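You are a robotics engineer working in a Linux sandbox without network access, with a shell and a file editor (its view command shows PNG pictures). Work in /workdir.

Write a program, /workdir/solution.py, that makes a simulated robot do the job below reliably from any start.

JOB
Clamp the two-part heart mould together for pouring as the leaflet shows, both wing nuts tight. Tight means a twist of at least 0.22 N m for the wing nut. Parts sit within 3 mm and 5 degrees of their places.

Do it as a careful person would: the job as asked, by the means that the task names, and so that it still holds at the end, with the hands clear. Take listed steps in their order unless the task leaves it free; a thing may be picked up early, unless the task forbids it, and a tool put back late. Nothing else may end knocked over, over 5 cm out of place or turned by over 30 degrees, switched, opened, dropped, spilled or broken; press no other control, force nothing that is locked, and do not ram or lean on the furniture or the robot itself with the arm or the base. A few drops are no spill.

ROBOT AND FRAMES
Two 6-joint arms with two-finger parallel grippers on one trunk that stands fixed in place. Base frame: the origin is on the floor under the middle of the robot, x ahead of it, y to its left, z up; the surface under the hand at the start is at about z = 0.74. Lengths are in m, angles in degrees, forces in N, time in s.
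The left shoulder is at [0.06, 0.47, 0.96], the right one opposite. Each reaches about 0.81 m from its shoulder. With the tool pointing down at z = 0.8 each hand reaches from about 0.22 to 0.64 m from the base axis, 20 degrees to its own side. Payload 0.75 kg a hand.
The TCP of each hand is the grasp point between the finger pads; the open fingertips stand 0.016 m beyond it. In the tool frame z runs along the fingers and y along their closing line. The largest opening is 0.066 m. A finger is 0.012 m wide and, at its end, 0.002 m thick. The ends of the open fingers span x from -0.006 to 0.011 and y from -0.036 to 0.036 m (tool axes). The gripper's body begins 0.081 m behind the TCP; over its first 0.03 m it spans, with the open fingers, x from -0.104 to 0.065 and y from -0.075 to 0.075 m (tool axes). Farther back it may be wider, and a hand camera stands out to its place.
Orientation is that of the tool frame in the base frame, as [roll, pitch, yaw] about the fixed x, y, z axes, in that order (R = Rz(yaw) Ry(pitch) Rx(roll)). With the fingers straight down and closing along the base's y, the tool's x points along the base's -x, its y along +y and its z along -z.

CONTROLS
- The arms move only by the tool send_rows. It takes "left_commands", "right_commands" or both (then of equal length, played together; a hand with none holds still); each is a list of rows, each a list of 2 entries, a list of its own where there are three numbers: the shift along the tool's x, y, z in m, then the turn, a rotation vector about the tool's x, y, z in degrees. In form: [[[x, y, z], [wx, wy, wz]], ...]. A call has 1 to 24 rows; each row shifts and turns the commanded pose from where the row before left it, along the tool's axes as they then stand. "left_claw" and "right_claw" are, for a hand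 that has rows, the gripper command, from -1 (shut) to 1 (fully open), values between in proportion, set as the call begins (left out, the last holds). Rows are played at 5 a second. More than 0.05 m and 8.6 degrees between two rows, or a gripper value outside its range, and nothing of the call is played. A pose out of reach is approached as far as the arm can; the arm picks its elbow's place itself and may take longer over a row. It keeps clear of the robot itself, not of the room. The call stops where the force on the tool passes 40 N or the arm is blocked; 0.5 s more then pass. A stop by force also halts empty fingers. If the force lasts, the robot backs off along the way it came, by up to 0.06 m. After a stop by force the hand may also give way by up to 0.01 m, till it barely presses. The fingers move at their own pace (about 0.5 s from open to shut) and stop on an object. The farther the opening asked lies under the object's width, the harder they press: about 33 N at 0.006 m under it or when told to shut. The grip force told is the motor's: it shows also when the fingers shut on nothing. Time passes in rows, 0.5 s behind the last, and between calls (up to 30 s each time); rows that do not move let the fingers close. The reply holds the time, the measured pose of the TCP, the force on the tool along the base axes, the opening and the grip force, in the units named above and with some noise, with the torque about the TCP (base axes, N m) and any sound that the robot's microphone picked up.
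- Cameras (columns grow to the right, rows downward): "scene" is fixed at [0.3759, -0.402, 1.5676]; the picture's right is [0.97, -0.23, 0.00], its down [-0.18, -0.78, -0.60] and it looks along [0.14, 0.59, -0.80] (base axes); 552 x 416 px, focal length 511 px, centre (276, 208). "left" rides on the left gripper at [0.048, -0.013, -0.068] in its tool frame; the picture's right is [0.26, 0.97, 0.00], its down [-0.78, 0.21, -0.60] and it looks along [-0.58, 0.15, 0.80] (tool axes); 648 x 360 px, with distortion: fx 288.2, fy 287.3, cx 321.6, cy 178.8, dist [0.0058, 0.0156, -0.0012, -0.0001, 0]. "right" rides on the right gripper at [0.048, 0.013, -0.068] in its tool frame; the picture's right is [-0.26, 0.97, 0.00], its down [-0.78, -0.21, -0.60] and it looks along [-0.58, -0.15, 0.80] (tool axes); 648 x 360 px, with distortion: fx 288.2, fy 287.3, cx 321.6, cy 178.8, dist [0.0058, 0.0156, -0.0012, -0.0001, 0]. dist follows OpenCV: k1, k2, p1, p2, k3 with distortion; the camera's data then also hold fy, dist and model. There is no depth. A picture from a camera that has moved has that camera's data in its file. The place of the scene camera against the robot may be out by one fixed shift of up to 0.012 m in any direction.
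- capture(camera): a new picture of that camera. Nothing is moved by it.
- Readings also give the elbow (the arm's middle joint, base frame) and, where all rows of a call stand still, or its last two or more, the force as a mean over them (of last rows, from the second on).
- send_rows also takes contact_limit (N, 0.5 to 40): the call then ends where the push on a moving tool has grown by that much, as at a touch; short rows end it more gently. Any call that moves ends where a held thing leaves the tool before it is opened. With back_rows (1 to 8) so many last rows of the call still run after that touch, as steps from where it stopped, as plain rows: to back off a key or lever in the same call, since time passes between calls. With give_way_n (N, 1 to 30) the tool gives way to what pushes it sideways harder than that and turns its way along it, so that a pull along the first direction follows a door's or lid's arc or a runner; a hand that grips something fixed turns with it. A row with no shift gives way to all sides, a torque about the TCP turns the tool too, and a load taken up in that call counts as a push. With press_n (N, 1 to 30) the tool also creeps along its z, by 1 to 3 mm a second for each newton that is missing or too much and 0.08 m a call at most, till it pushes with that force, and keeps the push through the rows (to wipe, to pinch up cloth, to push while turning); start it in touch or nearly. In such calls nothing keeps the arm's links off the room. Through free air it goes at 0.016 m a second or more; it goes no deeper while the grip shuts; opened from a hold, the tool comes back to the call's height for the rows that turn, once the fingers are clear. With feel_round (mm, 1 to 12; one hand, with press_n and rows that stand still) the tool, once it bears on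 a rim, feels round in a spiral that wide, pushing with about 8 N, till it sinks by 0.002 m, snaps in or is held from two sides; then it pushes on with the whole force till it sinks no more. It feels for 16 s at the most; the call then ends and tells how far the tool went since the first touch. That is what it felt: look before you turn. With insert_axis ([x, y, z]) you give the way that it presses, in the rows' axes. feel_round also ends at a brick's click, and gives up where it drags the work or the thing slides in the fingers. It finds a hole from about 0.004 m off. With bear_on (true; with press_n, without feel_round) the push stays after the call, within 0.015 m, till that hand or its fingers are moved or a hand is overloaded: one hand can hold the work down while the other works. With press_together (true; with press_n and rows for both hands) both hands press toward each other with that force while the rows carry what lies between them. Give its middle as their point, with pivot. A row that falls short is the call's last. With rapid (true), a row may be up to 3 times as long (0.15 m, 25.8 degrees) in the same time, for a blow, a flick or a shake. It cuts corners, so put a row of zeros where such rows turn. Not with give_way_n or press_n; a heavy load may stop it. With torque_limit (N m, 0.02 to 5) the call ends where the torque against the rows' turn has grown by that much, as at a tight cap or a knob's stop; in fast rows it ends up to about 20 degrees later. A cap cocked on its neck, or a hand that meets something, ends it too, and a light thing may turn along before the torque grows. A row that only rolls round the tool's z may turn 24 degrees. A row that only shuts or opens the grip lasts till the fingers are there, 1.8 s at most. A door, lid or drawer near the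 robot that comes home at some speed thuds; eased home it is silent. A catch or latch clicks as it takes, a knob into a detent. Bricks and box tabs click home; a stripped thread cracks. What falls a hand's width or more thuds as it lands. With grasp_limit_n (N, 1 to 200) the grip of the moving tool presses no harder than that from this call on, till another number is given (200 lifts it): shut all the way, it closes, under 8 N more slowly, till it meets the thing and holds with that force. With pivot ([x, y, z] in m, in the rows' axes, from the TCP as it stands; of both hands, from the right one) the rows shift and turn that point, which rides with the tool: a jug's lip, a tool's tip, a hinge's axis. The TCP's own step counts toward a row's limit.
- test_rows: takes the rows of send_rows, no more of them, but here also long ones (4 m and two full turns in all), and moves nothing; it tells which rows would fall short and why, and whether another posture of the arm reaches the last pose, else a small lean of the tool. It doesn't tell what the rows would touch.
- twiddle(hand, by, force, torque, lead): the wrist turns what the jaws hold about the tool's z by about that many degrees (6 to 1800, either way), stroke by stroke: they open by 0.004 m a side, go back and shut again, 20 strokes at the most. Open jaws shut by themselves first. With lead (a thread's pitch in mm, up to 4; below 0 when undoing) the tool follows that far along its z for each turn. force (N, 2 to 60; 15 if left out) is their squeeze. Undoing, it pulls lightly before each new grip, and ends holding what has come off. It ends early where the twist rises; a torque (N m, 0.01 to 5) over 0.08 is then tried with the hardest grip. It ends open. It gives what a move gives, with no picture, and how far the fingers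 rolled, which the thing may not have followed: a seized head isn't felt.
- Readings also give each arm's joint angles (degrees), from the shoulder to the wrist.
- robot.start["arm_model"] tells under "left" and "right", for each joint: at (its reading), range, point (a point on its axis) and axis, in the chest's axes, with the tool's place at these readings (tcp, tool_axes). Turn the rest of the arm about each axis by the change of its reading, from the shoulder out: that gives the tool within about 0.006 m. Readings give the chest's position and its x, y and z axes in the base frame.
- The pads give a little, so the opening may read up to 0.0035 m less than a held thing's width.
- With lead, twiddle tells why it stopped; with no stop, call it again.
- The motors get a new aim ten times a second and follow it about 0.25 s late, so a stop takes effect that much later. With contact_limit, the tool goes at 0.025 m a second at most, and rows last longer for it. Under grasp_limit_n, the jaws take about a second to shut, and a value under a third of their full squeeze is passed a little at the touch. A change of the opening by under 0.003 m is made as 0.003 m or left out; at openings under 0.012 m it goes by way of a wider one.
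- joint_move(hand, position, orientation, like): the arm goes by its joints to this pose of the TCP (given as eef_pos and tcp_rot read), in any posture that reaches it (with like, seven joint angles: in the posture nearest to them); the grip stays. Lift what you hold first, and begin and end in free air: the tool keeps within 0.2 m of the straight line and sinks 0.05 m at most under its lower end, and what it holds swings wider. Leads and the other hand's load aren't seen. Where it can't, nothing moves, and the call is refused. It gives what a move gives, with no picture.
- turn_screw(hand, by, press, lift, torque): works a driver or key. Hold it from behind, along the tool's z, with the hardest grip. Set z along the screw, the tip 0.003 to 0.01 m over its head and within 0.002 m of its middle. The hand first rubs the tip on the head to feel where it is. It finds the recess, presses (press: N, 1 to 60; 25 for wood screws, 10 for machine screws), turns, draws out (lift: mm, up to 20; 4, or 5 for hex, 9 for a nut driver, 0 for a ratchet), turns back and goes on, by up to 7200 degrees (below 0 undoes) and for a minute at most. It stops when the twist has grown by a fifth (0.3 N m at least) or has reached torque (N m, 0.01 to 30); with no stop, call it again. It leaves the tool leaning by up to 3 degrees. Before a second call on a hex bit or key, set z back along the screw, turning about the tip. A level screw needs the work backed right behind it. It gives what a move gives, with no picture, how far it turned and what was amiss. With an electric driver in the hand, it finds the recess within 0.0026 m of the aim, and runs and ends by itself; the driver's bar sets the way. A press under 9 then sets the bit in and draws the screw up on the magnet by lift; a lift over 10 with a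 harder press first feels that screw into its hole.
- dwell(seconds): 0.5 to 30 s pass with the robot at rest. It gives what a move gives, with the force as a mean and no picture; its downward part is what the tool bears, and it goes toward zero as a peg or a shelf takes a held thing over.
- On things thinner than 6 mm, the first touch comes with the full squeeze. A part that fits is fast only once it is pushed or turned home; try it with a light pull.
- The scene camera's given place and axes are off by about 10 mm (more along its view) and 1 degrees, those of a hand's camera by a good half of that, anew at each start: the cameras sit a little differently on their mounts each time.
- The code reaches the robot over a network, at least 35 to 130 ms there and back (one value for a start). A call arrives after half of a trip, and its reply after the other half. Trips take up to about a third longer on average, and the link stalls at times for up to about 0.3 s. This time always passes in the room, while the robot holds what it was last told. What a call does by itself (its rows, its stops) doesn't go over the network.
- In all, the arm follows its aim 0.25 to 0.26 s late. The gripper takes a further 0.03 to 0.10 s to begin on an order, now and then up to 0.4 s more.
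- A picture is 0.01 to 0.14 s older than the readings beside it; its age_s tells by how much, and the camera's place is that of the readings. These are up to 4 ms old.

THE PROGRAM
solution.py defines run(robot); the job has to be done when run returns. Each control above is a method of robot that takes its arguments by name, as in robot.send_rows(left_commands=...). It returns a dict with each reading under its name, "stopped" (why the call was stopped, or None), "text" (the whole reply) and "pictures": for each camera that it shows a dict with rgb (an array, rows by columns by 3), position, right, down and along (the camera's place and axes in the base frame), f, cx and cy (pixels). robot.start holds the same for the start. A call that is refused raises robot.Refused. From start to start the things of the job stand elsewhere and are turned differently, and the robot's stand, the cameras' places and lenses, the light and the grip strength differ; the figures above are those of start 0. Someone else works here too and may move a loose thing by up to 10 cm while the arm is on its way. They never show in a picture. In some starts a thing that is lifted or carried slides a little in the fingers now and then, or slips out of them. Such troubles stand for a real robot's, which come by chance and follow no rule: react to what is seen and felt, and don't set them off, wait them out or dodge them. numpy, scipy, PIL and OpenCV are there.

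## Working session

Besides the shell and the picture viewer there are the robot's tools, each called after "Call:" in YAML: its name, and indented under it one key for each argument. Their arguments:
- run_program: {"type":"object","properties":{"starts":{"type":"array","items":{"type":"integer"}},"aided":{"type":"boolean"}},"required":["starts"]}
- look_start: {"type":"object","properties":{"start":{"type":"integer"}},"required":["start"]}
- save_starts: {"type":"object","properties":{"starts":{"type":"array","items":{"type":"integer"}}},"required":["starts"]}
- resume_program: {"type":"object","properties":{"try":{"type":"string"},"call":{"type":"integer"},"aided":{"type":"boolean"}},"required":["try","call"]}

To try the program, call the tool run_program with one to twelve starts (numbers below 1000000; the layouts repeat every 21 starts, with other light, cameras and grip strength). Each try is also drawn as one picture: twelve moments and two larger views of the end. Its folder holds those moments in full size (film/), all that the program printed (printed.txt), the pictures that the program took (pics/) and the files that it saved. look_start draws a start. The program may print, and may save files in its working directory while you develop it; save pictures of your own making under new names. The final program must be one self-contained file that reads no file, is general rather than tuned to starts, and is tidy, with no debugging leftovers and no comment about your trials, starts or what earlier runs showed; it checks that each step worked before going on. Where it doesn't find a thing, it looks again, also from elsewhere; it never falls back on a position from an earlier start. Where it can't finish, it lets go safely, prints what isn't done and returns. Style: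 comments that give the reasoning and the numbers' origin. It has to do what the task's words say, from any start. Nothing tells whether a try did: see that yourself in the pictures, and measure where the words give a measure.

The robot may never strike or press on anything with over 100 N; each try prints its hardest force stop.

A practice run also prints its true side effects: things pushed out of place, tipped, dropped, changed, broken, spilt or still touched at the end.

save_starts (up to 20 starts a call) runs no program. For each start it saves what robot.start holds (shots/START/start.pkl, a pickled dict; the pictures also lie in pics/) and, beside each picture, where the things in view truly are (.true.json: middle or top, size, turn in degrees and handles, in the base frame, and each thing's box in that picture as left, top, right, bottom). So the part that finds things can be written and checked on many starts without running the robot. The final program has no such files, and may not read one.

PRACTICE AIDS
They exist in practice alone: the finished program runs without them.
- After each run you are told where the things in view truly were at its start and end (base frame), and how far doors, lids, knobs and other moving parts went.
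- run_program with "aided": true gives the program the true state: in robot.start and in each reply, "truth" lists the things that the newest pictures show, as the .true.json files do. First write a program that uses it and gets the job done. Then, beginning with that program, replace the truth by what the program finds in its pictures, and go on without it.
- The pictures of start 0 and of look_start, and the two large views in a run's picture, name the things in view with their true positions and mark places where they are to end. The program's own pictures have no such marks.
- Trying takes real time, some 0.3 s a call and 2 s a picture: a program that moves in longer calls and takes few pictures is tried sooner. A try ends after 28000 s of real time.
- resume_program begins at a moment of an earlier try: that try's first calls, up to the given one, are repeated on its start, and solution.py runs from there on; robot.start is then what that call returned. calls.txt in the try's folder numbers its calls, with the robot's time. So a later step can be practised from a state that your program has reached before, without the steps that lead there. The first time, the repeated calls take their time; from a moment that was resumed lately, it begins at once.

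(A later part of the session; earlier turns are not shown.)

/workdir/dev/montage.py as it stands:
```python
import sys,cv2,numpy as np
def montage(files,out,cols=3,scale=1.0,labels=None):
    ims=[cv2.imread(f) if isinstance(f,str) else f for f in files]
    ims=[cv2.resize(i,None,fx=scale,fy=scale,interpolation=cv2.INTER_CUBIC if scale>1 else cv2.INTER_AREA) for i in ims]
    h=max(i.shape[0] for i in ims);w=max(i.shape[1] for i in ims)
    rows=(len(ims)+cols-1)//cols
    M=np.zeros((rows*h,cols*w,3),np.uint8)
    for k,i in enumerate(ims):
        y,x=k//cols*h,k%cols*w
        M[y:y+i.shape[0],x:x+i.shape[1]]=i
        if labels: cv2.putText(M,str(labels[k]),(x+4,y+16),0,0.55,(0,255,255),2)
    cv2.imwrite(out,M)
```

```bash
cd /workdir/dev; cat src/f_arm.py
```

```text
# ---------------------------------------------------------------- moving an arm

class Trouble(Exception):
    """A step did not work out. The job looks again and tries it anew."""


class Refusal(Trouble):
    """The robot would not make a move."""


DOWN = np.array([0, 0, -1.0])


def tool_reading(reply, hand):
    return frame(reply[hand + "_eef_pos"], Rotation.from_euler("xyz", reply[hand + "_tcp_rot"], degrees=True).as_matrix())


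def camera_reading(data):
    return frame(data["position"], Rotation.from_matrix(np.c_[data["right"], data["down"], data["along"]]).as_matrix())


def shoulder_of(start, hand):
    return shift(*np.round(np.add(start["arm_model"][hand]["point"][1], start["chest position"]), 3))


def mount_of(start, hand):
    return inv(tool_reading(start, hand)) @ camera_reading(start["pictures"][hand])


def across(way, length):
    """Weights for the errors that count on a line of approach. A turn about it counts at a lever of `length`."""
    weights = np.zeros((6, 6))
    weights[:3, :3], weights[3:, 3:] = np.eye(3) - np.outer(way, way), length * np.outer(way, way) + 0.005 * np.eye(3)
    return weights


class Arm:
    """Drives one arm by its joints, with the sag and the friction of each joint allowed for."""

    def __init__(self, robot, world, hand):
        self.robot, self.world, self.hand = robot, world, hand
        self.shoulder, self.mount = shoulder_of(robot.start, hand), mount_of(robot.start, hand)
        self.mirror = np.array([-1, 1, 1, -1, 1, -1] if hand == "left" else [1] * 6)  # how the readings count each joint
        self.read(robot.start)
        self.command = self.q

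    @property
    def q(self):
        return self.world.q[self.hand]

    @property
    def tool(self):
        return self.world.where(self.hand)

    @property
    def width(self):
        return self.world.opening[self.hand]

    def band(self, q):
        return friction_band(q, 0.2 * (self.world.held(self.hand) in SOFT))

    def locate(self, tool):
        """The pose readings are finer than those of the joints, so the joint angles are taken from them."""
        q = inverse(inv(self.shoulder) @ tool)[0]
        if self.reply[self.hand + "_joint angles"][5] < 0:
            q = q * [1, 1, 1, 1, -1, 1] - np.pi * np.sign(q) * [0, 0, 0, 1, 0, 1]
        self.world.moved(self.hand, q)

    def read(self, reply):
        self.reply = reply
        self.locate(tool_reading(reply, self.hand))
        self.world.opening[self.hand] = reply[self.hand + "_grip_width"]

    def call(self, control, **arguments):
        """Gives whether the call ran to its end."""
        try:
            self.read(getattr(self.robot, control)(**arguments))
        except self.robot.Refused as refusal:
            note("REFUSED", refusal, deg(self.q), arguments)  #D
            raise Refusal(f"{control} was refused: {refusal}") from refusal
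        stopped = self.reply["stopped"]
        if stopped:
            note("STOP", stopped)  #D
            self.command = self.q
            if "passed its limit" in stopped:
                raise Trouble("the hand met something")
        return not stopped

    def aim(self, command, parts=2):
        """A long move that the robot refuses may still be possible in parts."""
        T, like = self.shoulder @ forward(command), np.insert(deg(command) * self.mirror, 2, 0)
        before, self.command = self.command, command
        try:
            return self.call("joint_move", hand=self.hand, position=T[:3, 3].tolist(), like=like.tolist(),
                             orientation=Rotation.from_matrix(T[:3, :3]).as_euler("xyz", degrees=True).tolist())
        except Refusal:
            self.command = before
            if parts == 0:
                raise
            self.aim((before + command) / 2, parts - 1)
            return self.aim(command, parts - 1)

    def roll(self, angle, opening, pace=23, **limits):
        """Set the fingers, then turn the last joint alone by so many degrees, `pace` of them in a row."""
        count = min(int(np.ceil(abs(angle) / pace)), 21)
        rows = [[[0, 0, 0], [0, 0, 0]]] * 3 + [[[0, 0, 0], [0, 0, angle / max(count, 1)]]] * count
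        self.command = self.command + rad([0, 0, 0, 0, 0, angle])
        claw = float(np.clip(2 * opening / WIDEST - 1, -1, 1))
        return self.call("send_rows", **{self.hand + "_commands": rows, self.hand + "_claw": claw}, **limits)

    def grip(self, opening):
        if abs(self.width - opening) > 0.002:
            self.roll(0, opening)

    def look(self, survey=False):
        """Gives the names of the things that a new picture shows."""
        self.call("dwell", seconds=0.5)  # the soft joints settle only after a move has returned
        data = self.robot.capture(camera=self.hand)["pictures"][self.hand]
        self.locate(camera_reading(data) @ inv(self.mount))
        return self.world.see(self.hand, data, survey)

    def goto(self, q):
        """A joint that is to move is sent to the edge of its friction band, the others keep their strain."""
        middle, half = self.band(q)
        way, strained = q - self.q, np.clip(self.command - self.q - middle, -half, half)
        return self.aim(q + middle + np.where(np.abs(way) > rad(0.04), np.sign(way) * half, strained))

    def joints(self, tool):
        """Joint angles for a pose in free air, drawn toward the shoulder and kept within the joints' ranges."""
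        toward = np.r_[self.shoulder[:2, 3] - tool[:2, 3], 0]
        q, reach = self.world.joints_for(self.hand, shift(*np.outer(toward / np.linalg.norm(toward), np.arange(0, 0.2, 0.002))) @ tool)
        q = q[np.argmax((reach < 0.599) & (q[:, 1] < rad(68.5)))]
        return np.clip(q, rad([-170, -100, 5, -170, 3, -171]), rad([170, 68.5, 172, 170, 123, 171]))

    def travel(self, goal):
        """Go to a pose by the lowest way that clears everything, since a slip from low down does no harm."""
        relief, name = Relief(self.world), self.world.held(self.hand)
        load = apply(self.world.pose[name], bulk(kind_of(name))) if name else np.zeros((0, 3))
        ways, start, end = [], self.q, self.joints(goal)
        for up, down in sorted(itertools.product([0, 0.03, 0.06, 0.1, 0.15, 0.22], repeat=2), key=sum):
            way = [start] + [self.joints(raised(T, dz)) for T, dz in ((self.tool, up), (goal, down)) if dz] + [end]
            legs = [relief.gap_in_passing(self.world.tool_at(self.hand, np.linspace(a, b, 25)), self.width, load)
                    for a, b in zip(way, way[1:])]
            gap = legs[1 if up else 0].min()
            if not up and not down and np.abs(end - start).max() < rad(12):  # a short step needs no more room than its ends have
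                gap += max(0, 0.015 - min(legs[0][0], legs[0][-1]))
            ways.append((min(gap, 0.012), way))
            if gap >= 0.012:
                break
        gap, way = max(ways, key=lambda w: w[0])
        note("travel", len(way) - 1, round(gap, 3))  #D
        for q in way[1:]:
            self.goto(q)

    def withdraw(self, way, distances):
        """Move along a straight line. A short first step takes up the joints' slack, which would bend the line."""
        start = self.tool
        for distance in distances:
            self.goto(self.joints(shift(*way * distance) @ start))

    def miss(self, goal, point, q=None):
        """Shift of a point of the tool from where the goal has it, and the tool's turn from the goal's."""
        return difference(self.world.tool_at(self.hand, self.q if q is None else q) @ shift(*point), goal @ shift(*point))

    def solve(self, goal, point, joints, weights):
        """The joint angles that come nearest to the goal when only some joints move."""
        q = self.q.copy()
        for _ in range(3):
            error = weights @ self.miss(goal, point, q)
            J = np.array([weights @ self.miss(goal, point, q + 1e-5 * np.eye(6)[j]) - error for j in joints]).T / 1e-5
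            q[joints] -= np.linalg.lstsq(J, error, rcond=None)[0]
        return q

    def steer(self, goal, point):
        """The waist sticks and slips by a millimetre, so the wrist makes up for its small errors."""
        q = self.joints(goal)
        if abs(q[0] - self.q[0]) < rad(0.22) and np.abs(q - self.q).max() < rad(5):
            q = np.clip(self.solve(goal, point, [1, 2, 3, 4, 5], np.diag([1, 1, 1, 0.02, 0.02, 0.02])), q - rad(3), q + rad(3))
        self.goto(q)

    def align(self, goal, point, way, tolerance, length=0.0):
        """Bring a point of the tool onto its line of approach. The wrist's joints have the finest steps."""
        weights = across(way, length)
        trace = []  #D
        for _ in range(6):
            miss = self.miss(goal, point)
            error = np.linalg.norm(weights @ miss)
            trace.append(round(error / MM, 1))  #D
            if error < tolerance:
                break
            if error > 0.003 or np.linalg.norm(miss[3:]) > rad(2):
                self.steer(shift(*way * (miss[:3] @ way)) @ goal, point)
            else:
                self.aim(self.command + self.solve(goal, point, [3, 4, 5], weights) - self.q)
        note("  align", trace)  #D

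    def advance(self, goal, point, way, step, within=0.001, nudges=1):
        """Close in on a pose along a line, in measured steps. Gives the distance left where something stops the tool.

        Sent far beyond an obstacle, the soft wrist would give way sideways. So a stalled arm is only
        nudged down, by about 2 N.
        """
        stalls, left = 0, -self.miss(goal, point)[:3] @ way
        trace = []  #D
        while left > within and stalls <= nudges:
            if stalls:
                self.aim(self.command + rad([0, 0.22, 0.12, 0, 0, 0]))
            else:
                self.steer(shift(*way * min(step - left, 0)) @ goal, point)
            before, left = left, -self.miss(goal, point)[:3] @ way
            stalls = stalls + 1 if before - left < 0.0006 else 0
            trace.append(tuple((self.miss(goal, point)[:3] / MM).round(1).tolist()))  #D
        note("  advance", trace)  #D
        return left

    def settle(self, goal, point, length, within):
        """Lower a part into its seat. Where it comes down on a rim, the wrist drags it to and fro until it drops in."""
        left = self.advance(goal, point, DOWN, 0.003, nudges=0)
        for k in range(1, 14):
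            if left < within:
                break
            # Steps by the golden angle cross the middle each time, and cover a disc of 1.8 mm radius evenly.
            aside = 0.0005 * np.sqrt(k) * np.array([np.cos(2.4 * k), np.sin(2.4 * k), 0])
            spin = 0.0006 * np.sin(1.5 * k) / length if length else 0
            q = self.solve(nudged(goal @ shift(*point), np.r_[aside, 0, 0, spin]) @ shift(*-point), point, [3, 4, 5], across(DOWN, length))
            middle, half = self.band(q)
            wrist = q + middle + np.sign(q - self.q) * (half + rad([0, 0, 0, 0.2, 0.12, 0]))  # with the drag of the rim
            self.aim(np.r_[self.command[:3] + rad([0, 0.03, 0]), wrist[3:]])
            before, left = left, self.miss(goal, point)[2]
            note("  feel", aside[:2] / MM, self.miss(goal, point)[:3] / MM)  #D
            if before - left > 0.001:
                left = self.advance(goal, point, DOWN, 0.003, nudges=0)
        return left
```

```bash
cd /workdir/dev; cat src/g_job.py
```

```text
# ---------------------------------------------------------------- the job

class Seat:
    """A part's place: on which other part, where on it (mm), from what height it is guided, and with how much play."""

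    def __init__(self, layer, host, x, z, entry, play, length=0):
        self.layer, self.host, self.pose = layer, host, shift(x * MM, 0, z * MM)
        self.entry, self.play, self.length = entry * MM, play, length * MM


SEATS = {
    "pink": Seat(0, "base", 0, 12, 5, 0.5, 59),
    "pin 1": Seat(0, "pink", -PIN_HOLE, 3, 11, 0.2), "pin 2": Seat(0, "pink", PIN_HOLE, 3, 11, 0.2),
    "blue": Seat(1, "pink", 0, 20, 17, 0.4, PIN_HOLE),
    "bar": Seat(2, "base", 0, 50, 19, 0.5, STUD),
    # A loose nut sinks 4 mm onto its stud, until the threads meet.
    "nut 1": Seat(3, "base", -STUD, 65, 4, 0.2), "nut 2": Seat(3, "base", STUD, 65, 4, 0.2),
    "funnel": Seat(4, "blue", 0, 10.2, 16, 0.4)}
BAR_TOP, PITCH = 58 * MM, 1.25 * MM
ASTRIDE, CLEAR = 0.022, 0.052  # openings that pass round a nut's hub, and round its wings
IDLE = 43  # degrees that the fingers turn, from astride the wings, until their edges meet them
# The last joint trails its command by 7 degrees for each N m, which measures a twist better than the torque reading.
SNUG, TIGHT = 1.5, 3.2  # about 0.2 and 0.45 N m
SIDE = dict(left=1, right=-1)
# x, y, z, yaw and pitch of the left hand for pictures of its half of the table. The right hand mirrors them.
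SURVEY = [(0.26, 0.27, 1.0, -60, -10), (0.46, 0.26, 1.0, -60, -10), (0.36, 0.14, 1.0, 15, -10)]


class Unfinished(Exception):
    """The job can't be finished."""


class Job:
    def __init__(self, robot):
        self.world = World({h: shoulder_of(robot.start, h) for h in HANDS}, {h: mount_of(robot.start, h) for h in HANDS})
        self.arms = {hand: Arm(robot, self.world, hand) for hand in HANDS}
        self.parked, self.done, self.route = set(), [], None

    # ------------------------------------------------------------ looking

    def park(self, hand):
        if hand not in self.parked:
            self.arms[hand].travel(pointing_down(0.27, 0.43 * SIDE[hand], 1.02, 0))
            self.parked.add(hand)

    def use(self, hand):
        """One hand works at a time, while the other waits out of its way."""
        self.park(HANDS[hand == "left"])
        self.parked.discard(hand)
        return self.arms[hand]

    def viewpoint(self, place, distance, hands=HANDS, turned=0):
        """A hand and its pose for a picture of a place. `turned` picks another side to look from."""
        world, options = self.world, []
        relief, (yaw, slant) = Relief(world), rad(grid(np.arange(0, 360, 15), np.arange(0, 56, 9))).T
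        for hand in hands:
            cameras = shift(*place) @ turn(2, yaw) @ turn(0, np.pi + slant) @ shift(z=-distance)
            tools = cameras @ inv(world.pose[hand + " camera"])
            cost = strain(world, hand, tools) + (lean(tools) / 40) ** 2 + ((deg(slant) - 25) / 20) ** 2
            cost += 2 * (turned > 0) * np.cos(yaw - 2.1 * turned) + 5 * (world.held(hand) is not None)
            cost[relief.gap_in_passing(tools, WIDEST, np.zeros((0, 3))) < 0.02] = np.inf
            options.append((cost.min(), hand, tools[cost.argmin()]))
        cost, hand, tool = min(options, key=lambda option: option[0])
        return (hand, tool) if np.isfinite(cost) else None

    def look_from(self, hand, tool, survey=False):
        arm = self.use(hand)
        arm.travel(tool)
        if not self.world.held(hand):
            arm.grip(WIDEST)
        return arm.look(survey)

    def survey(self, needed, whole=False):
        """Look the table over until these things are found: where one was last, from high up, then from close by."""
        world = self.world

        def missing():
            return [name for name in needed if not world.knows(name)]

        if not missing():
            return
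        views = [self.viewpoint(T[:3, 3], 0.26) for name, T in world.last.items() if name not in world.pose]
        views += [(hand, pointing_down(x, y * SIDE[hand], z, yaw * SIDE[hand], pitch))
                  for hand in HANDS[::-1] for x, y, z, yaw, pitch in SURVEY]
        closer = (self.viewpoint([x, y, TABLE], 0.24, turned=turned)
                  for turned in (0, 1) for y in (-0.1, -0.28, 0.08, 0.26, -0.42, 0.42) for x in (0.62, 0.46, 0.3))
        for k, view in enumerate(itertools.chain(views, closer)):
            if not missing() and not (whole and k < len(views)):
                break
            if view:
                self.look_from(*view, survey=True)
                if k == len(views) - 1:
                    world.chart()
        world.chart()
        if missing():
            raise Unfinished("can't find " + ", ".join(missing()))

    def confirm(self, name):
        """Look at a thing from up to three sides. Where none shows it, it counts as lost."""
        place = apply(self.world.where(name), shape_of(name).middle[None])[0]
        for turned in range(3):
            view = self.viewpoint(place, 0.15 + shape_of(name).radius, turned=turned)
            if view and name in self.look_from(*view):
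                return
            if not self.world.knows(name):
                break
        else:
            self.world.forget(name)
        self.world.doubted.append((kind_of(name), place[:2]))
        raise Trouble(f"{name} is not where it was")

    # ------------------------------------------------------------ picking and placing

    def place_of(self, name):
        return self.world.where(SEATS[name].host) @ SEATS[name].pose

    def placed(self, name):
        """Within 2 mm and 3 degrees of its place, which leaves a margin to the 3 mm and 5 degrees allowed."""
        if not self.world.knows(name) or self.world.parent[name] != SEATS[name].host:
            return False
        off = inv(SEATS[name].pose) @ self.world.pose[name]
        askew = off[2, 2] if kind_of(name) in ROUND + ("nut",) else min(off[2, 2], abs(off[0, 0]))
        if name in NUTS:  # the thread will right a loose nut, and take it lower
            return np.linalg.norm(off[:2, 3]) < 0.002 and -0.009 < off[2, 3] < 0.0025 and askew > np.cos(rad(9))
        return np.linalg.norm(off[:3, 3]) < 0.002 and askew > np.cos(rad(3))

    def check_grip(self, arm, name, width):
        if abs(arm.width - width) > min(0.003, width / 2):
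            self.world.forget(name)
            raise Trouble(f"{name} slipped out")

    def take(self, arm, route):
        world, name = self.world, route.name
        world.pose[name] = world.pose[name] @ inv(route.pose()) @ route.best_turn(route.pose(), route.grasp)[0]
        planned = goal = route.pose() @ route.grasp
        arm.grip(route.opening)
        for back in (0.075, 0.03):
            arm.travel(goal @ shift(z=-back))
            if name not in arm.look():
                raise Trouble(f"{name} does not show")
            goal = route.pose() @ route.grasp
            if np.linalg.norm(difference(goal, planned) * [1, 1, 1, 0.08, 0.08, 0.08]) > 0.018:
                raise Trouble(f"{name} has moved")
        way, small = goal[:3, 2], route.kind in ("pin", "nut", "funnel")
        arm.advance(goal @ shift(z=-0.016), PADS, way, 0.02, 0.003)
        arm.align(goal, PADS, way, 0.0012 if small else 0.002)
        arm.advance(goal, PADS, way, 0.006)
        arm.align(goal, PADS, way, 0.0009 if small else 0.002)
        arm.grip(0)
        low, high = route.grip.width
        note("width", arm.width)  #D
        route.origin = world.where(name)
        if low < arm.width < high:
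            world.clamp(name, arm.hand)
        elif route.rough and 0.008 < arm.width < WIDEST - 0.001:
            world.attach(name, arm.hand)
            world.loosen(name, ASKEW)
        else:
            world.loosen(name, SHOVED)
            self.let_go(arm, route.opening)
            raise Trouble(f"missed {name}")
        route.width = arm.width
        arm.withdraw(-DOWN, [0.003, 0.016, 0.04] if route.kind == "pin" else [0.004, 0.035])

    def let_go(self, arm, opening):
        arm.grip(opening)
        arm.withdraw(-arm.tool[:3, 2], [0.004, 0.025, 0.06])

    def inspect(self, arm, route):
        """A picture tells how the part sits in the fingers now, and where its place is."""
        self.check_grip(arm, route.name, route.width)
        arm.look()
        self.check_grip(arm, route.name, route.width)

    def set_down(self, arm, route, pose, rest):
        """Leave a part on the table, for a better grip or for the other hand."""
        world, name = self.world, route.name
        arm.travel(raised(pose @ inv(world.pose[name]), 0.035))
        self.inspect(arm, route)
        goal, point = pose @ inv(world.pose[name]), world.pose[name][:3, 3]
        arm.advance(raised(goal, 0.008), point, DOWN, 0.015, 0.003)
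        arm.advance(goal, point, DOWN, 0.004, 0.0005)
        world.put(name, None, shift(*np.r_[arm.miss(goal, point)[:2], 0]) @ rest, SHOVED / 4)
        self.let_go(arm, route.opening)
        arm.look()

    def insert(self, arm, route, pose):
        world, name, seat = self.world, route.name, SEATS[route.name]
        turned = seat.pose @ inv(self.place_of(name)) @ pose
        underside = np.outer([-1, 1], [seat.length, 0, 0])

        def target():
            if not world.knows(seat.host):
                raise Trouble(f"{seat.host} is not where it was")
            return world.where(seat.host) @ turned @ inv(world.pose[name]), world.pose[name][:3, 3]

        arm.travel(raised(target()[0], max(seat.entry, STUD_TOP * MM + TABLE - pose[2, 3] if seat.length else 0) + 0.025))
        self.inspect(arm, route)
        for _ in range(3):
            goal, point = target()
            arm.advance(raised(goal, seat.entry + 0.009), point, DOWN, 0.02, 0.003)
            self.inspect(arm, route)
            goal, point = target()
            arm.advance(raised(goal, seat.entry + 0.003), point, DOWN, 0.004, 0.0015)
            arm.align(goal, point, DOWN, 0.0007, seat.length)
            left = arm.settle(goal, point, seat.length, min(0.3 * seat.entry, 0.003))
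            # A long part that lands on one end turns in the fingers, so the tool's height alone may deceive.
            self.inspect(arm, route)
            goal, point = target()
            proud = apply(inv(self.place_of(name)) @ world.where(name), underside)[:, 2].max()
            note("left", round(left / MM, 1), "proud", round(proud / MM, 1))  #D
            if proud < min(0.55 * seat.entry, 0.004):
                break
            arm.withdraw(-DOWN, [0.003, seat.entry + 0.016 - arm.miss(goal, point)[2]])
        else:
            raise Trouble(f"{name} does not go in")
        spin = 8 if route.kind == "nut" else 0.5
        world.put(name, seat.host, turned if route.kind == "nut" else seat.pose, spread([seat.play, seat.play, 0.2], [0.4, 0.4, spin]))
        self.let_go(arm, route.opening)
        if name not in arm.look():
            self.confirm(name)
        note("placed?", name, self.placed(name), untwist(inv(seat.pose) @ world.pose[name]) / [MM, MM, MM, *rad([1, 1, 1])])  #D

    def pick(self, name):
        self.route = route = Route(self.world, name, self.place_of(name))
        note("route", name, route.hand, round(route.cost, 1), route.rough, (route.grasp[:3, 3] / MM).round(), lean(route.grasp).round())  #D
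        if not np.isfinite(route.cost):
            raise Trouble(f"{name} is out of reach")
        arm = self.use(route.hand)
        if SEATS[name].length and route.direct:
            # A slab in the hand hides its place, so the empty hand looks at it first, from the posture it will have there.
            arm.travel(raised(route.best_turn(route.goals, route.grasp)[0] @ route.grasp, 0.085))
            arm.look()
        self.take(arm, route)
        self.inspect(arm, route)

    def carrying(self):
        return self.route is not None and self.world.held(self.route.hand) is not None

    def put(self, aside=False):
        """Take the part in the hand to its seat, or a step on the way there. After two failures it gets a new grip."""
        route, arm = self.route, self.use(self.route.hand)
        if route.tries and self.world.knows(SEATS[route.name].host):
            route.lead_to(self.place_of(route.name))
        route.tries += 1
        pose, rest = route.destination(aside or route.tries > 2)
        note("destination", pose[:3, 3].round(3), rest is None)  #D
        if rest is None:
            self.insert(arm, route, pose)
        else:
            self.set_down(arm, route, pose, rest)

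    # ------------------------------------------------------------ turning the nuts

    def station(self, name):
        """The hand that turns a nut, and its pose on the base with the last joint at zero.

        That joint's axis runs through the middle of the wings, and the fingertips stay 6.5 mm over
        the bar, or more where the hand has to lean for the reach.
        """
        world, options = self.world, []
        side, slant = rad(grid(np.arange(0, 360, 15), np.arange(0, 21, 2))).T
        tools = self.place_of(name) @ shift(z=10 * MM) @ turn(2, side) @ turn(1, np.pi - slant) @ shift(z=-(6 + 7 * np.sin(slant)) * MM)
        for hand in HANDS:
            unrolled = tools @ turn(2, -world.joints_for(hand, tools)[0][:, 5])
            cost = strain(world, hand, unrolled) + (deg(slant) / 8) ** 2 + 0.5 * (hand in self.parked)
            options.append((cost.min(), hand, inv(world.where("base")) @ unrolled[cost.argmin()]))
        cost, hand, station = min(options, key=lambda option: option[0])
        note("station", name, hand, round(cost, 1), lean(station).round())  #D
        if not np.isfinite(cost):
            raise Unfinished(f"{name} can't be reached on its stud")
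        return hand, station

    def screw(self, name, gap=-np.inf, lag=SNUG):
        """Run a nut down until it is `gap` over the bar or resists with that `lag` of the last joint.

        The fingers don't grip it, as the hand can't keep to its axis: astride the hub, they push
        the wings round with their edges, half a turn at a stroke.
        """
        world, (hand, station) = self.world, self.station(name)
        arm, unseen = self.use(hand), 0

        def astride():
            wings = (inv(station) @ world.pose[name])[:2, 0]
            start = (deg(np.arctan2(wings[1], wings[0])) + 165) % 180 - 165
            return start, world.where("base") @ station @ turn(2, rad(start))

        arm.grip(CLEAR)
        arm.travel(astride()[1] @ shift(z=-0.04))
        if name not in arm.look() or not self.placed(name):
            raise Trouble(f"{name} is not on its stud")
        goal = astride()[1]
        arm.advance(goal, np.zeros(3), goal[:3, 2], 0.012, 0.002)
        # While the hand rolls, the other joints creep to the middle of their friction bands.
        trim = rad([0, 0.12, 0.1, 0, 0, 0])
        for _ in range(28):
            start, goal = astride()
            q = arm.joints(goal)
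            command = q + arm.band(q)[0] + trim
            arm.aim(command)
            trim[:5] = np.clip(trim + 0.3 * (q - arm.q), -rad(0.6), rad(0.6))[:5]
            unseen = 0 if name in arm.look() else unseen + 1
            if unseen > 3 or not self.placed(name):
                raise Trouble(f"{name} is not on its stud")
            way = min((world.pose[name][2, 3] - BAR_TOP - gap) / PITCH * 360, 180, 165 - IDLE - start)
            note("stroke", round(start), "gap", round((world.pose[name][2, 3] - BAR_TOP) / MM, 2), arm.miss(goal, np.zeros(3))[:3] / MM)  #D
            if way < 40:
                break
            resists = self.stroke(arm, command, start + IDLE + way, lag, world.pose[name][2, 3] - BAR_TOP < 0.0025)
            turned = max(deg(arm.q[5]) - start - IDLE, 0)
            world.pose[name] = raised(world.pose[name], -PITCH * turned / 360) @ turn(2, -rad(turned))
            world.loosen(name, SCREWED)
            if not np.allclose(arm.command[:5], command[:5]) or resists:  # a stop has cleared the command
                arm.aim(np.r_[command[:5], arm.q[5] - rad(10)])
            if resists:
                break
            arm.grip(CLEAR)
        else:
            raise Trouble(f"{name} does not go down")
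        self.let_go(arm, CLEAR)

    def stroke(self, arm, command, end, lag, slowly):
        """One push of the wings. Gives whether they came to resist with that lag."""
        ran = arm.roll(end - deg(arm.command[5]), ASTRIDE, 8 if slowly else 23, torque_limit=0.2)
        note("  rolled", ran, deg(arm.q[5]).round(1), deg(arm.command[5] - arm.q[5]).round(1), arm.width, arm.reply[arm.hand + "_ft_torque"])  #D
        if ran or "left the tool" in arm.reply["stopped"]:  # that stop comes from a wing sliding off a finger
            return False
        # The twist grows by some 0.014 N m a degree, so the rest is done in small steps.
        angle, idle = deg(arm.q[5]), 0
        while angle < 163 and idle < 4:
            angle += 6
            arm.aim(np.r_[command[:5], rad(angle)])
            trail = angle - deg(arm.q[5])
            note("  step", round(angle), round(trail, 1), arm.width, arm.reply[arm.hand + "_ft_torque"])  #D
            if trail > lag:
                return True
            idle += trail < 1.1
        return False

    # ------------------------------------------------------------ the steps

    def due(self, name):
        """The part to work on for a step: an earlier one that has come out, if nothing covers it yet."""
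        top = max([seat.layer for other, seat in SEATS.items() if self.placed(other)], default=0)
        return next(other for other, seat in SEATS.items() if other == name or seat.layer >= top and not self.placed(other))

    def recover(self, name):
        """Get the working hand clear, and find out where the part is now."""
        for hand in set(HANDS) - self.parked:
            arm = self.arms[hand]
            arm.withdraw(-DOWN if self.world.held(hand) else -arm.tool[:3, 2], [0.004, 0.03])
        if self.world.knows(name) and not self.carrying():
            self.confirm(name)

    def step(self, name, **turning):
        """Fit a part, and turn it if it's a nut. After any trouble, look again and go on from what shows."""
        suspect = None
        for _ in range(14):
            part = None
            try:
                if suspect:
                    self.recover(suspect)
                self.survey(["base"])
                part = self.world.watched = self.due(name)
                self.survey([SEATS[part].host, part])
                if self.placed(part) and not self.carrying():
                    return turning and self.screw(name, **turning)
                if not self.carrying():
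                    self.pick(part)
                self.put(aside=self.route.name != part)
                suspect = None
            except Trouble as trouble:
                note("TROUBLE", trouble)  #D
                suspect = part
        raise Unfinished(f"{name} can't be fitted")

    def run(self):
        steps = [("survey", lambda: self.survey(THINGS[:-1], whole=True))]
        steps += [(name, lambda name=name: self.step(name)) for name in ("pink", *PINS, "blue", "bar")]
        steps += [("nut 1", lambda: self.step("nut 1")), ("run 1", lambda: self.step("nut 1", gap=0.6 * MM)),
                  ("nut 2", lambda: self.step("nut 2")), ("run 2", lambda: self.step("nut 2", lag=SNUG)),
                  ("tight 1", lambda: self.step("nut 1", lag=TIGHT)), ("tight 2", lambda: self.step("nut 2", lag=TIGHT)),
                  ("funnel", lambda: self.step("funnel"))]
        for label, step in steps:
            if label not in self.done:
                checkpoint(self, label)  #D
                step()
                self.done.append(label)
        for hand in HANDS:
            self.park(hand)
```

```bash
cd /workdir/dev; cat wrap.py mk.py rp.py mo.py sm.sh tp.py lg.py
```

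```text
# ---- development wrapper
import pickle, time, traceback, base64, copy, zlib
np.set_printoptions(precision=2, suppress=True, linewidth=200)
OUT = open('out.txt', 'w'); DEV = dict(n=0, t=0, truth={}, log=[], sees=[], t0=time.time())
NAME = {'clamp base': 'base', 'pink mould half': 'pink', 'blue mould half': 'blue', 'clamp bar': 'bar', 'parts block': 'block', 'pouring funnel': 'funnel', 'wing nut': 'nut', 'core pin': 'pin'}
CEN = dict(base=34.5, pink=10, blue=9, bar=4, block=10, funnel=25, nut=10.5, pin=17)
def note(*a):
    _note(*a)
    if a and a[0]=='TROUBLE':
        DEV['tr']=DEV.get('tr',0)+1
        if DEV['tr']>MAXTR: raise KeyboardInterrupt
    if DEV['n']>MAXN and a[0]!='END': raise KeyboardInterrupt
def _note(*a): print(f"{DEV['n']:4d}", *[[round(float(x), 2) for x in v] if isinstance(v, list) and v and isinstance(v[0], float) else v for v in a], file=OUT, flush=True)
def state(job):
    views, job.world.views = job.world.views, []; pic = job.world.__dict__.pop('picture', None)
    s = dict(job={k: (None if k == 'route' else v) for k, v in job.__dict__.items() if k not in ('arms', 'world')}, world=job.world.__dict__, n=DEV['n'],
             arms={h: {k: ({a: b for a, b in v.items() if a not in ('pictures', 'truth', 'arm_model')} if k == 'reply' else v) for k, v in a.__dict__.items() if k not in ('robot', 'world')} for h, a in job.arms.items()})
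    s = pickle.dumps(s); job.world.views = views; return zlib.compress(s)
def checkpoint(job, label):
    note('=====', label, f"t={DEV['t']} real={time.time() - DEV['t0']:.0f}"); open(f"cp_{DEV['n']}.pkl", 'wb').write(state(job))
    if label == STOP_AT: raise KeyboardInterrupt
class Rec:
    def __init__(s, robot): s.r = robot; s.start = robot.start; s.Refused = robot.Refused
    def __getattr__(s, name):
        def f(**k):
            rep = getattr(s.r, name)(**k); DEV['n'] += 1; DEV['t'] = rep.get('t', DEV['t'])
            if 'truth' in rep and name == 'capture': DEV['truth'] = rep['truth']
            ex = [l for l in rep['text'].split('\n') if not l.startswith(('t:', 'left_', 'right_', 'chest', 'left j', 'right j', 'taken', 'stopped'))]
            if ex: note('  TEXT', ex)
            DEV['log'].append((DEV['n'], name, k, {a: b for a, b in rep.items() if a not in ('pictures', 'text')}))
            return rep
        return f
def errors(W, names):
    out = {}
    for n in names:
        k = kind_of(n); C = [t for t in DEV['truth'] if NAME.get(t['name']) == k]
        if not C or not W.knows(n): continue
        T = W.where(n); c = apply(T, np.array([[0, 0, CEN[k] * MM]]))[0]; t = min(C, key=lambda t: np.linalg.norm(c - t['centre']))
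        out[n] = np.r_[(c - t['centre']) * 1e3, 0 if k in ROUND else (deg(np.arctan2(T[1, 0], T[0, 0])) - t['yaw'] + 90) % 180 - 90, deg(np.arccos(min(T[2, 2], 1))) - t['tilt']]
    return out
_see = World.see
def see(W, hand, data, survey=False):
    before = pickle.dumps({k: v for k, v in W.__dict__.items() if k not in ('views', 'bare', 'clutter', 'picture')})
    shown = _see(W, hand, data, survey); pic = W.picture; n = DEV['n']
    DEV['sees'].append((n, hand, before, {**data, 'rgb': cv2.imencode('.png', data['rgb'])[1]}, DEV['truth']))
    sc = 1.5; im = cv2.resize(np.clip(pic.rgb[..., ::-1] * (.6 + .4 * pic.clear[..., None]), 0, 255).astype(np.uint8), None, fx=sc, fy=sc, interpolation=cv2.INTER_CUBIC)
    for m, s in pic.sightings.items():
        if s.count:
            for u, w in zip(*s.marks): cv2.circle(im, tuple(np.round(((u + .5) * sc - .5) * 8).astype(int)), 7, (0, 255, 0) if w > .5 else (0, 0, 255), -1, cv2.LINE_AA, 3)
            u = s.marks[0].mean(0) * sc; cv2.putText(im, f'{m} {s.support:.2f}', (int(u[0]) - 20, int(u[1]) - 15), 0, .6, (0, 255, 255) if s.trusted() else (0, 0, 255), 2)
    cv2.putText(im, f'{n} {hand}', (4, 22), 0, .8, (255, 255, 255), 2); cv2.imwrite(f'v{n:04d}.jpg', im, [cv2.IMWRITE_JPEG_QUALITY, 88])
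    E = errors(W, shown); F = (W.watched, SEATS[W.watched].host) if W.watched else ()
    note('  see', hand[0], ' '.join(f"{m}{'' if s.trusted() else '!'}{'^' if W.parent.get(m) in HANDS else ''}:{s.support:.2f}/{s.count}" + (str(E[m].round(1)) if m in E and (m in F or np.abs(E[m][:3]).max() > 12) else '') for m, s in pic.sightings.items() if s.count and (m in F or survey or not s.trusted() and s.count > 30)))
    return shown
World.see = see
def run(robot):
    r = Rec(robot)
    try:
        if RESUME is None: job = Job(r)
        else:
            s = pickle.loads(zlib.decompress(base64.b64decode(RESUME))); job = Job.__new__(Job); job.__dict__ = s['job']; job.world = World.__new__(World); job.world.__dict__ = s['world']; job.arms = {}; DEV['n'] = s['n']
            for h in HANDS: a = job.arms[h] = Arm.__new__(Arm); a.__dict__ = s['arms'][h]; a.robot, a.world = r, job.world
        MAIN(job)
    except KeyboardInterrupt: pass
    except Exception: note(traceback.format_exc()); print(traceback.format_exc()[-300:])
    finally:
        note('END', f"t={DEV['t']} real={time.time() - DEV['t0']:.0f}"); pickle.dump(DEV['log'], open('log.pkl', 'wb')); pickle.dump(DEV['sees'], open('sees.pkl', 'wb'))
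def MAIN(job): job.run()
#!/usr/bin/env python3
# mk.py [stop=label] [resume=run:call] [extra=file]
import sys,glob,base64
o=dict(a.split('=',1) for a in sys.argv[1:])
src=''.join(open(f).read() for f in sorted(glob.glob('/workdir/dev/src/*.py')))
open('/workdir/dev/lib.py','w').write(src+'\ndef note(*a): pass\ndef checkpoint(*a): pass\n')
res=None
if 'resume' in o:
    run,call=o['resume'].split(':');res=base64.b64encode(open(glob.glob(f'/workdir/runs/{run}*')[0]+f'/cp_{call}.pkl','rb').read()).decode()
open('/workdir/solution.py','w').write(src+open('/workdir/dev/wrap.py').read()+(open(o['extra']).read() if 'extra' in o else '')+f"\nSTOP_AT={o.get('stop')!r}\nRESUME={res!r}\nMAXTR={o.get('tr',4)}\nMAXN={o.get('n',1400)}\n")
# offline replay helpers
from lib import *
import pickle,glob
from montage import montage
np.set_printoptions(precision=2,suppress=True,linewidth=200)
def sees(run): return {s[0]:s for s in pickle.load(open(glob.glob(f'/workdir/runs/{run}')[0]+'/sees.pkl','rb'))}
def load(s):
    n,hand,before,data,truth=s;W=World.__new__(World);W.__dict__=pickle.loads(before);W.views=[];W.clutter=np.zeros(MAP_SIZE,np.float32)
    data={**data,'rgb':cv2.imdecode(data['rgb'],1)};return W,hand,data,truth
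def picture(W,hand,data):
    p=Picture(data,W.table_colour[hand]);p.hide_fingers(inv(W.pose[hand+' camera']),W.opening[hand]);return p
def overlay(p,items,box=None,sc=3):
    x0,y0,x1,y1=box or (0,0,648,360)
    im=cv2.resize(np.clip(p.rgb[y0:y1,x0:x1,::-1],0,255).astype(np.uint8),None,fx=sc,fy=sc,interpolation=cv2.INTER_CUBIC)
    for shape,T,col in items:
        P,N,K,V=contour(shape,T,p)
        for u in p.project(apply(T,P))[V]: cv2.circle(im,tuple(np.round(((u-[x0,y0]+.5)*sc-.5)*8).astype(int)),8,col,-1,cv2.LINE_AA,3)
    return im
# mo.py run n n ... [run n n ...]   (crop=x0,y0,x1,y1 in 648x360 px)
import sys,cv2,glob
from montage import montage
ims=[];crop=None
for a in sys.argv[1:]:
    if a.startswith('crop='): crop=[int(int(v)*1.5) for v in a[5:].split(',')]
    elif '_' in a: d=glob.glob('/workdir/runs/'+a)[0]
    else:
        im=cv2.imread(f'{d}/v{int(a):04d}.jpg')
        if crop: im=im[crop[1]:crop[3],crop[0]:crop[2]].copy();cv2.putText(im,a,(4,22),0,.8,(255,255,255),2)
        ims.append(im)
w=ims[0].shape[1];cols=2 if len(ims)<=4 and not crop else 3 if len(ims)<=9 and not crop else 4
montage(ims,'/workdir/view/a.png',cols,min(1.5,1600/cols/w))
#!/bin/bash
# summary of runs
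for d in /workdir/runs/$1_start*; do echo "## $(basename $d)"; grep -E "=====|TROUBLE|STOP|REFUSED|left |placed\?|route|END|upset|Error|station|destination.*False|TEXT" $d/out.txt | grep -v "  see" | cut -c1-${2:-150}; done
import json,time,sys
from lib import *
np.set_printoptions(precision=2,suppress=True,linewidth=170)
SH={'left':shift(.06,.47,.96),'right':shift(.06,-.47,.96)}
NAME={'clamp base':'base','pink mould half':'pink','blue mould half':'blue','clamp bar':'bar','parts block':'block','pouring funnel':'funnel','wing nut':'nut','core pin':'pin','clamp bar rest':'rest'}
LAY=json.load(open('layouts2.json'))
def world(l):
    W=World(SH,{h:np.eye(4) for h in HANDS});cnt={}
    free=np.zeros(MAP_SIZE,bool);free[80:365,100:]=True;free[80:420,100:250]=True;yb=min([t['centre'][1]-.015 for t in LAY[str(l)] if 'cott' in t['name']]+[.6]);free[220:,int((yb+.7)/CELL):]=False
    for t in LAY[str(l)]:
        k=NAME.get(t['name'])
        if not k: continue
        cnt[k]=cnt.get(k,0)+1;n=f'{k} {cnt[k]}' if k in('nut','pin') else k
        T=on_table(*t['centre'][:2],rad(t['yaw']));T=T@RESTS['nut'][0] if k=='nut' else raised(T,t['foot_top_z'][0]-TABLE)
        W.put(n,None,T,spread(1,1))
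    W.clutter=(~free*np.minimum(.04+1.8*cv2.distanceTransform((~free).astype(np.uint8),cv2.DIST_L2,5)*CELL,.28)).astype(np.float32);W.clutter[:110]=np.minimum(W.clutter[:110],.04);return W
GOAL={'pink':shift(z=.012),'pin 1':shift(-.031,0,.015),'pin 2':shift(.031,0,.015),'blue':shift(z=.032),'bar':shift(z=.05),'nut 1':shift(-.078,0,.065),'nut 2':shift(.078,0,.065),'funnel':shift(z=.042)}
ALL=len(sys.argv)<5
def desc(W,h,T): q,d=W.joints_for(h,T);return f"{lean(T):.0f}°{d:.2f}"
for l in (map(int,sys.argv[1:]) if sys.argv[1:] else range(21)):
    W=world(l);out=[];t0=time.time()
    for n,g in GOAL.items():
        if not W.knows(n) or W.parent[n]: continue
        G=W.where('base')@g;txt=n+':'
        for i in range(5):
            R=Route(W,n,G)
            if not np.isfinite(R.cost): T=W.where(n);txt+=' IMPOSSIBLE '+str([(round(float(np.linalg.norm(v)),3),round(deg(np.arccos(abs(v@T[:2,0])/np.linalg.norm(v))))) for v in [T[:2,3]-SH[h][:2,3] for h in HANDS]]);break
            if i==0: txt+=f'[{R.cost:.0f}]'
            A,_=R.best_turn(W.where(n),R.grasp);txt+=f' {R.hand[0].upper()}{"*"+str((R.grasp[:3,3]*1e3).round())+str(deg(np.arcsin(R.grasp[[0,2],1])).round()) if R.rough else ""} '+desc(W,R.hand,A@R.grasp)
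            W.moved(R.hand,W.joints_for(R.hand,A@R.grasp)[0]);W.put(n,None,A,spread(1,1));W.clamp(n,R.hand) if not(R.rough and n[0]=='n') else W.attach(n,R.hand)
            B,rest=R.destination(False)
            if B is None: txt+=' NOWHERE IMP';break
            txt+='>'+desc(W,R.hand,B@inv(W.pose[n]))
            if rest is None: break
            txt+=f'(t{deg(np.arccos(rest[2,2])):.0f})';W.put(n,None,rest,spread(1,1))
        W.put(n,None,G,spread(1,1));out.append(txt) if 'IMP' in txt or '*' in txt or ALL else 0
    print(l,f'{time.time()-t0:.0f}s',' | '.join(out),flush=True)
from rp import *
import sys
SH={'left':shift(.06,.47,.96),'right':shift(.06,-.47,.96)}
MIR={'left':np.array([-1,1,1,-1,1,-1]),'right':np.ones(6)}
def calls(run):
    L=pickle.load(open(glob.glob(f'/workdir/runs/{run}')[0]+'/log.pkl','rb'));out=[];h=None;cmd={}
    for n,name,k,r in L:
        if name=='capture': continue
        if name=='joint_move': h=k['hand'];cmd[h]=np.delete(k['like'],2)*MIR[h]
        if name=='send_rows': h='left' if 'left_commands' in k else 'right'
        if h is None: continue
        T=tool_reading(r,h);q=deg(inverse(inv(SH[h])@T)[0]);m,hw=friction_band(rad(q),0)
        out.append(dict(n=n,name=name,h=h,cmd=cmd.get(h),q=q,T=T,t=r['t'],mid=deg(m),half=deg(hw),r=r,k=k))
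    return out
if __name__=='__main__':
    C=calls(sys.argv[1]);a,b=map(int,sys.argv[2:4])
    for p,c in zip(C,C[1:]):
        if a<=c['n']<=b: print(c['n'],c['name'][:5],f"{c['t']-p['t']:.1f}s",'dcmd',(c['cmd']-p['cmd']).round(2),'dq',(c['q']-p['q']).round(2),'band',((c['cmd']-c['q']-c['mid'])/c['half']).round(1),'dp',((c['T']-p['T'])[:3,3]*1e3).round(1))
```

```bash
cd /workdir; ls runs | tail -20; cat runs/032_start9/out.txt | cut -c1-260 | head -60
```

```text
028_start6
029_start6
030_start42
030_start44
030_start45
030_start46
030_start49
030_start50
030_start53
030_start54
030_start55
030_start56
030_start58
030_start61
031_start10
031_start6
032_start10
032_start5
032_start6
032_start9
   0 ===== survey t=0 real=0
   0 travel 1 0.012
   1 travel 1 0.012
   4   see r base:0.87/195 block:0.91/107 nut 1:0.88/39 nut 2:0.78/38
   4 travel 1 0.012
   7   upset pin 2
   7   see r base:0.87/64 block:0.92/172 pin 1!:0.00/20 pin 2:0.92/21 nut 1:0.74/55 bar:0.82/187 funnel:0.76/145
   7 travel 1 0.012
  10   see r base:0.87/158 bar!:0.48/24 block:0.89/142 funnel:0.68/120 pin 1!:0.00/19 pin 2:0.92/19
  10 travel 1 0.012
  11 travel 1 0.012
  14   see l base:0.77/140 bar:0.83/189 block:0.96/39 nut 1:0.66/39 nut 2:0.74/56
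  14 travel 1 0.012
  17   see l bar:0.90/220 block:0.90/148 funnel:0.94/41 pin 1!:0.00/17 pin 2:0.85/17 nut 1:0.57/52 nut 2:0.78/71 pink:1.00/156
  17 travel 1 0.012
  20   see l base:0.50/53 pink:0.97/148 bar:0.85/165 nut 2:0.81/66
  20 travel 1 0.012
  21 travel 1 0.012
  24   see r base:0.94/33 bar:0.66/123 block:0.92/186 pin 1!:0.43/35 pin 2:0.85/33 nut 1:0.59/87
  24 travel 1 0.012
  25 travel 1 0.012
  28   see l base:0.84/138 bar:0.94/46 block:0.99/146 funnel:0.81/19 pin 1!:0.00/30 pin 2:0.89/27 nut 1:0.78/93
  28 travel 1 0.012
  29 travel 1 0.012
  32   see r base:0.80/146 block:0.78/76 nut 1:0.71/78
  32 travel 1 0.012
  35   see r block:0.90/61 funnel:0.80/140 pin 1!:0.00/32
  35 travel 1 0.012
  38   see r base:0.87/29 funnel:0.92/112
  38 travel 1 0.012
  41   see r base:0.78/50
  41 travel 1 0.012
  42 travel 1 0.012
  45   see l bar:0.61/189 block:0.85/133 pin 2:0.91/31
  45 travel 1 0.012
  46 travel 1 0.012
  49   see r base:0.86/65 pink:0.98/208 bar:0.89/220 block!:0.88/13 nut 1:0.58/71
  49 travel 1 0.012
  50 travel 1 0.012
  53   see l base:0.85/74 bar:0.81/55 block!:0.41/18 nut 1:0.55/75 nut 2:0.82/79
  53 travel 1 0.012
  56   see l pink:0.98/101 bar!:0.36/67 blue:0.99/220
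  56 ===== pink t=71.4 real=89
  56 route pink left 3.0 False [ 3.  0. 24.] 0.0
  56 travel 1 0.012
  59   see l pink:0.99/149[-2.5  1.3  0.   0.4  0. ] nut 2!:0.43/69
  59 travel 1 0.012
  62   see l pink:0.97/153[-2.5  1.3  0.   0.3  0. ] nut 2!:0.27/44
  63   advance [(-0.1, -1.5, 0.0)]
  63   align [1.5]
  66   advance [(0.4, -0.2, 9.9), (0.2, 0.1, 4.2), (-0.0, 0.1, -0.6)]
  66   align [0.1]
  67 width 0.0535
  71   see l pink^:0.95/133[-2.2  0.9 -0.3  0.3  0.2]
  71 destination [ 0.28 -0.    0.74] False
  71 travel 1 0.012
  74   see l pink^:0.86/133[-3.6  1.6  0.3  0.4  0. ]
  76   advance [(0.8, -0.3, 10.8), (-0.4, -0.5, -0.3)]
  80   advance [(0.8, -1.5, 3.0), (0.8, -1.3, 0.6), (0.8, -1.3, 0.8), (0.6, -1.0, 0.7)]
  86   see l base:0.91/16[-2.1  0.1  0.1  0.3  0.2] pink:0.98/152[-2.7 -0.1  0.1  0.1  0. ]
```

View /workdir/start0/pics/000_scene.png

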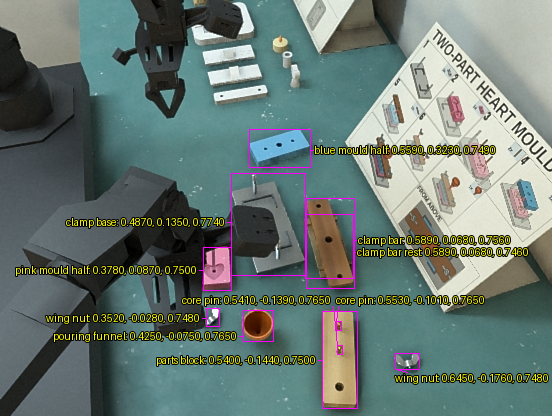

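```bash
cd /workdir/dev; python3 mo.py 032_start9 4 7 14 17 20 28 && echo ok
```

```text
ok
```

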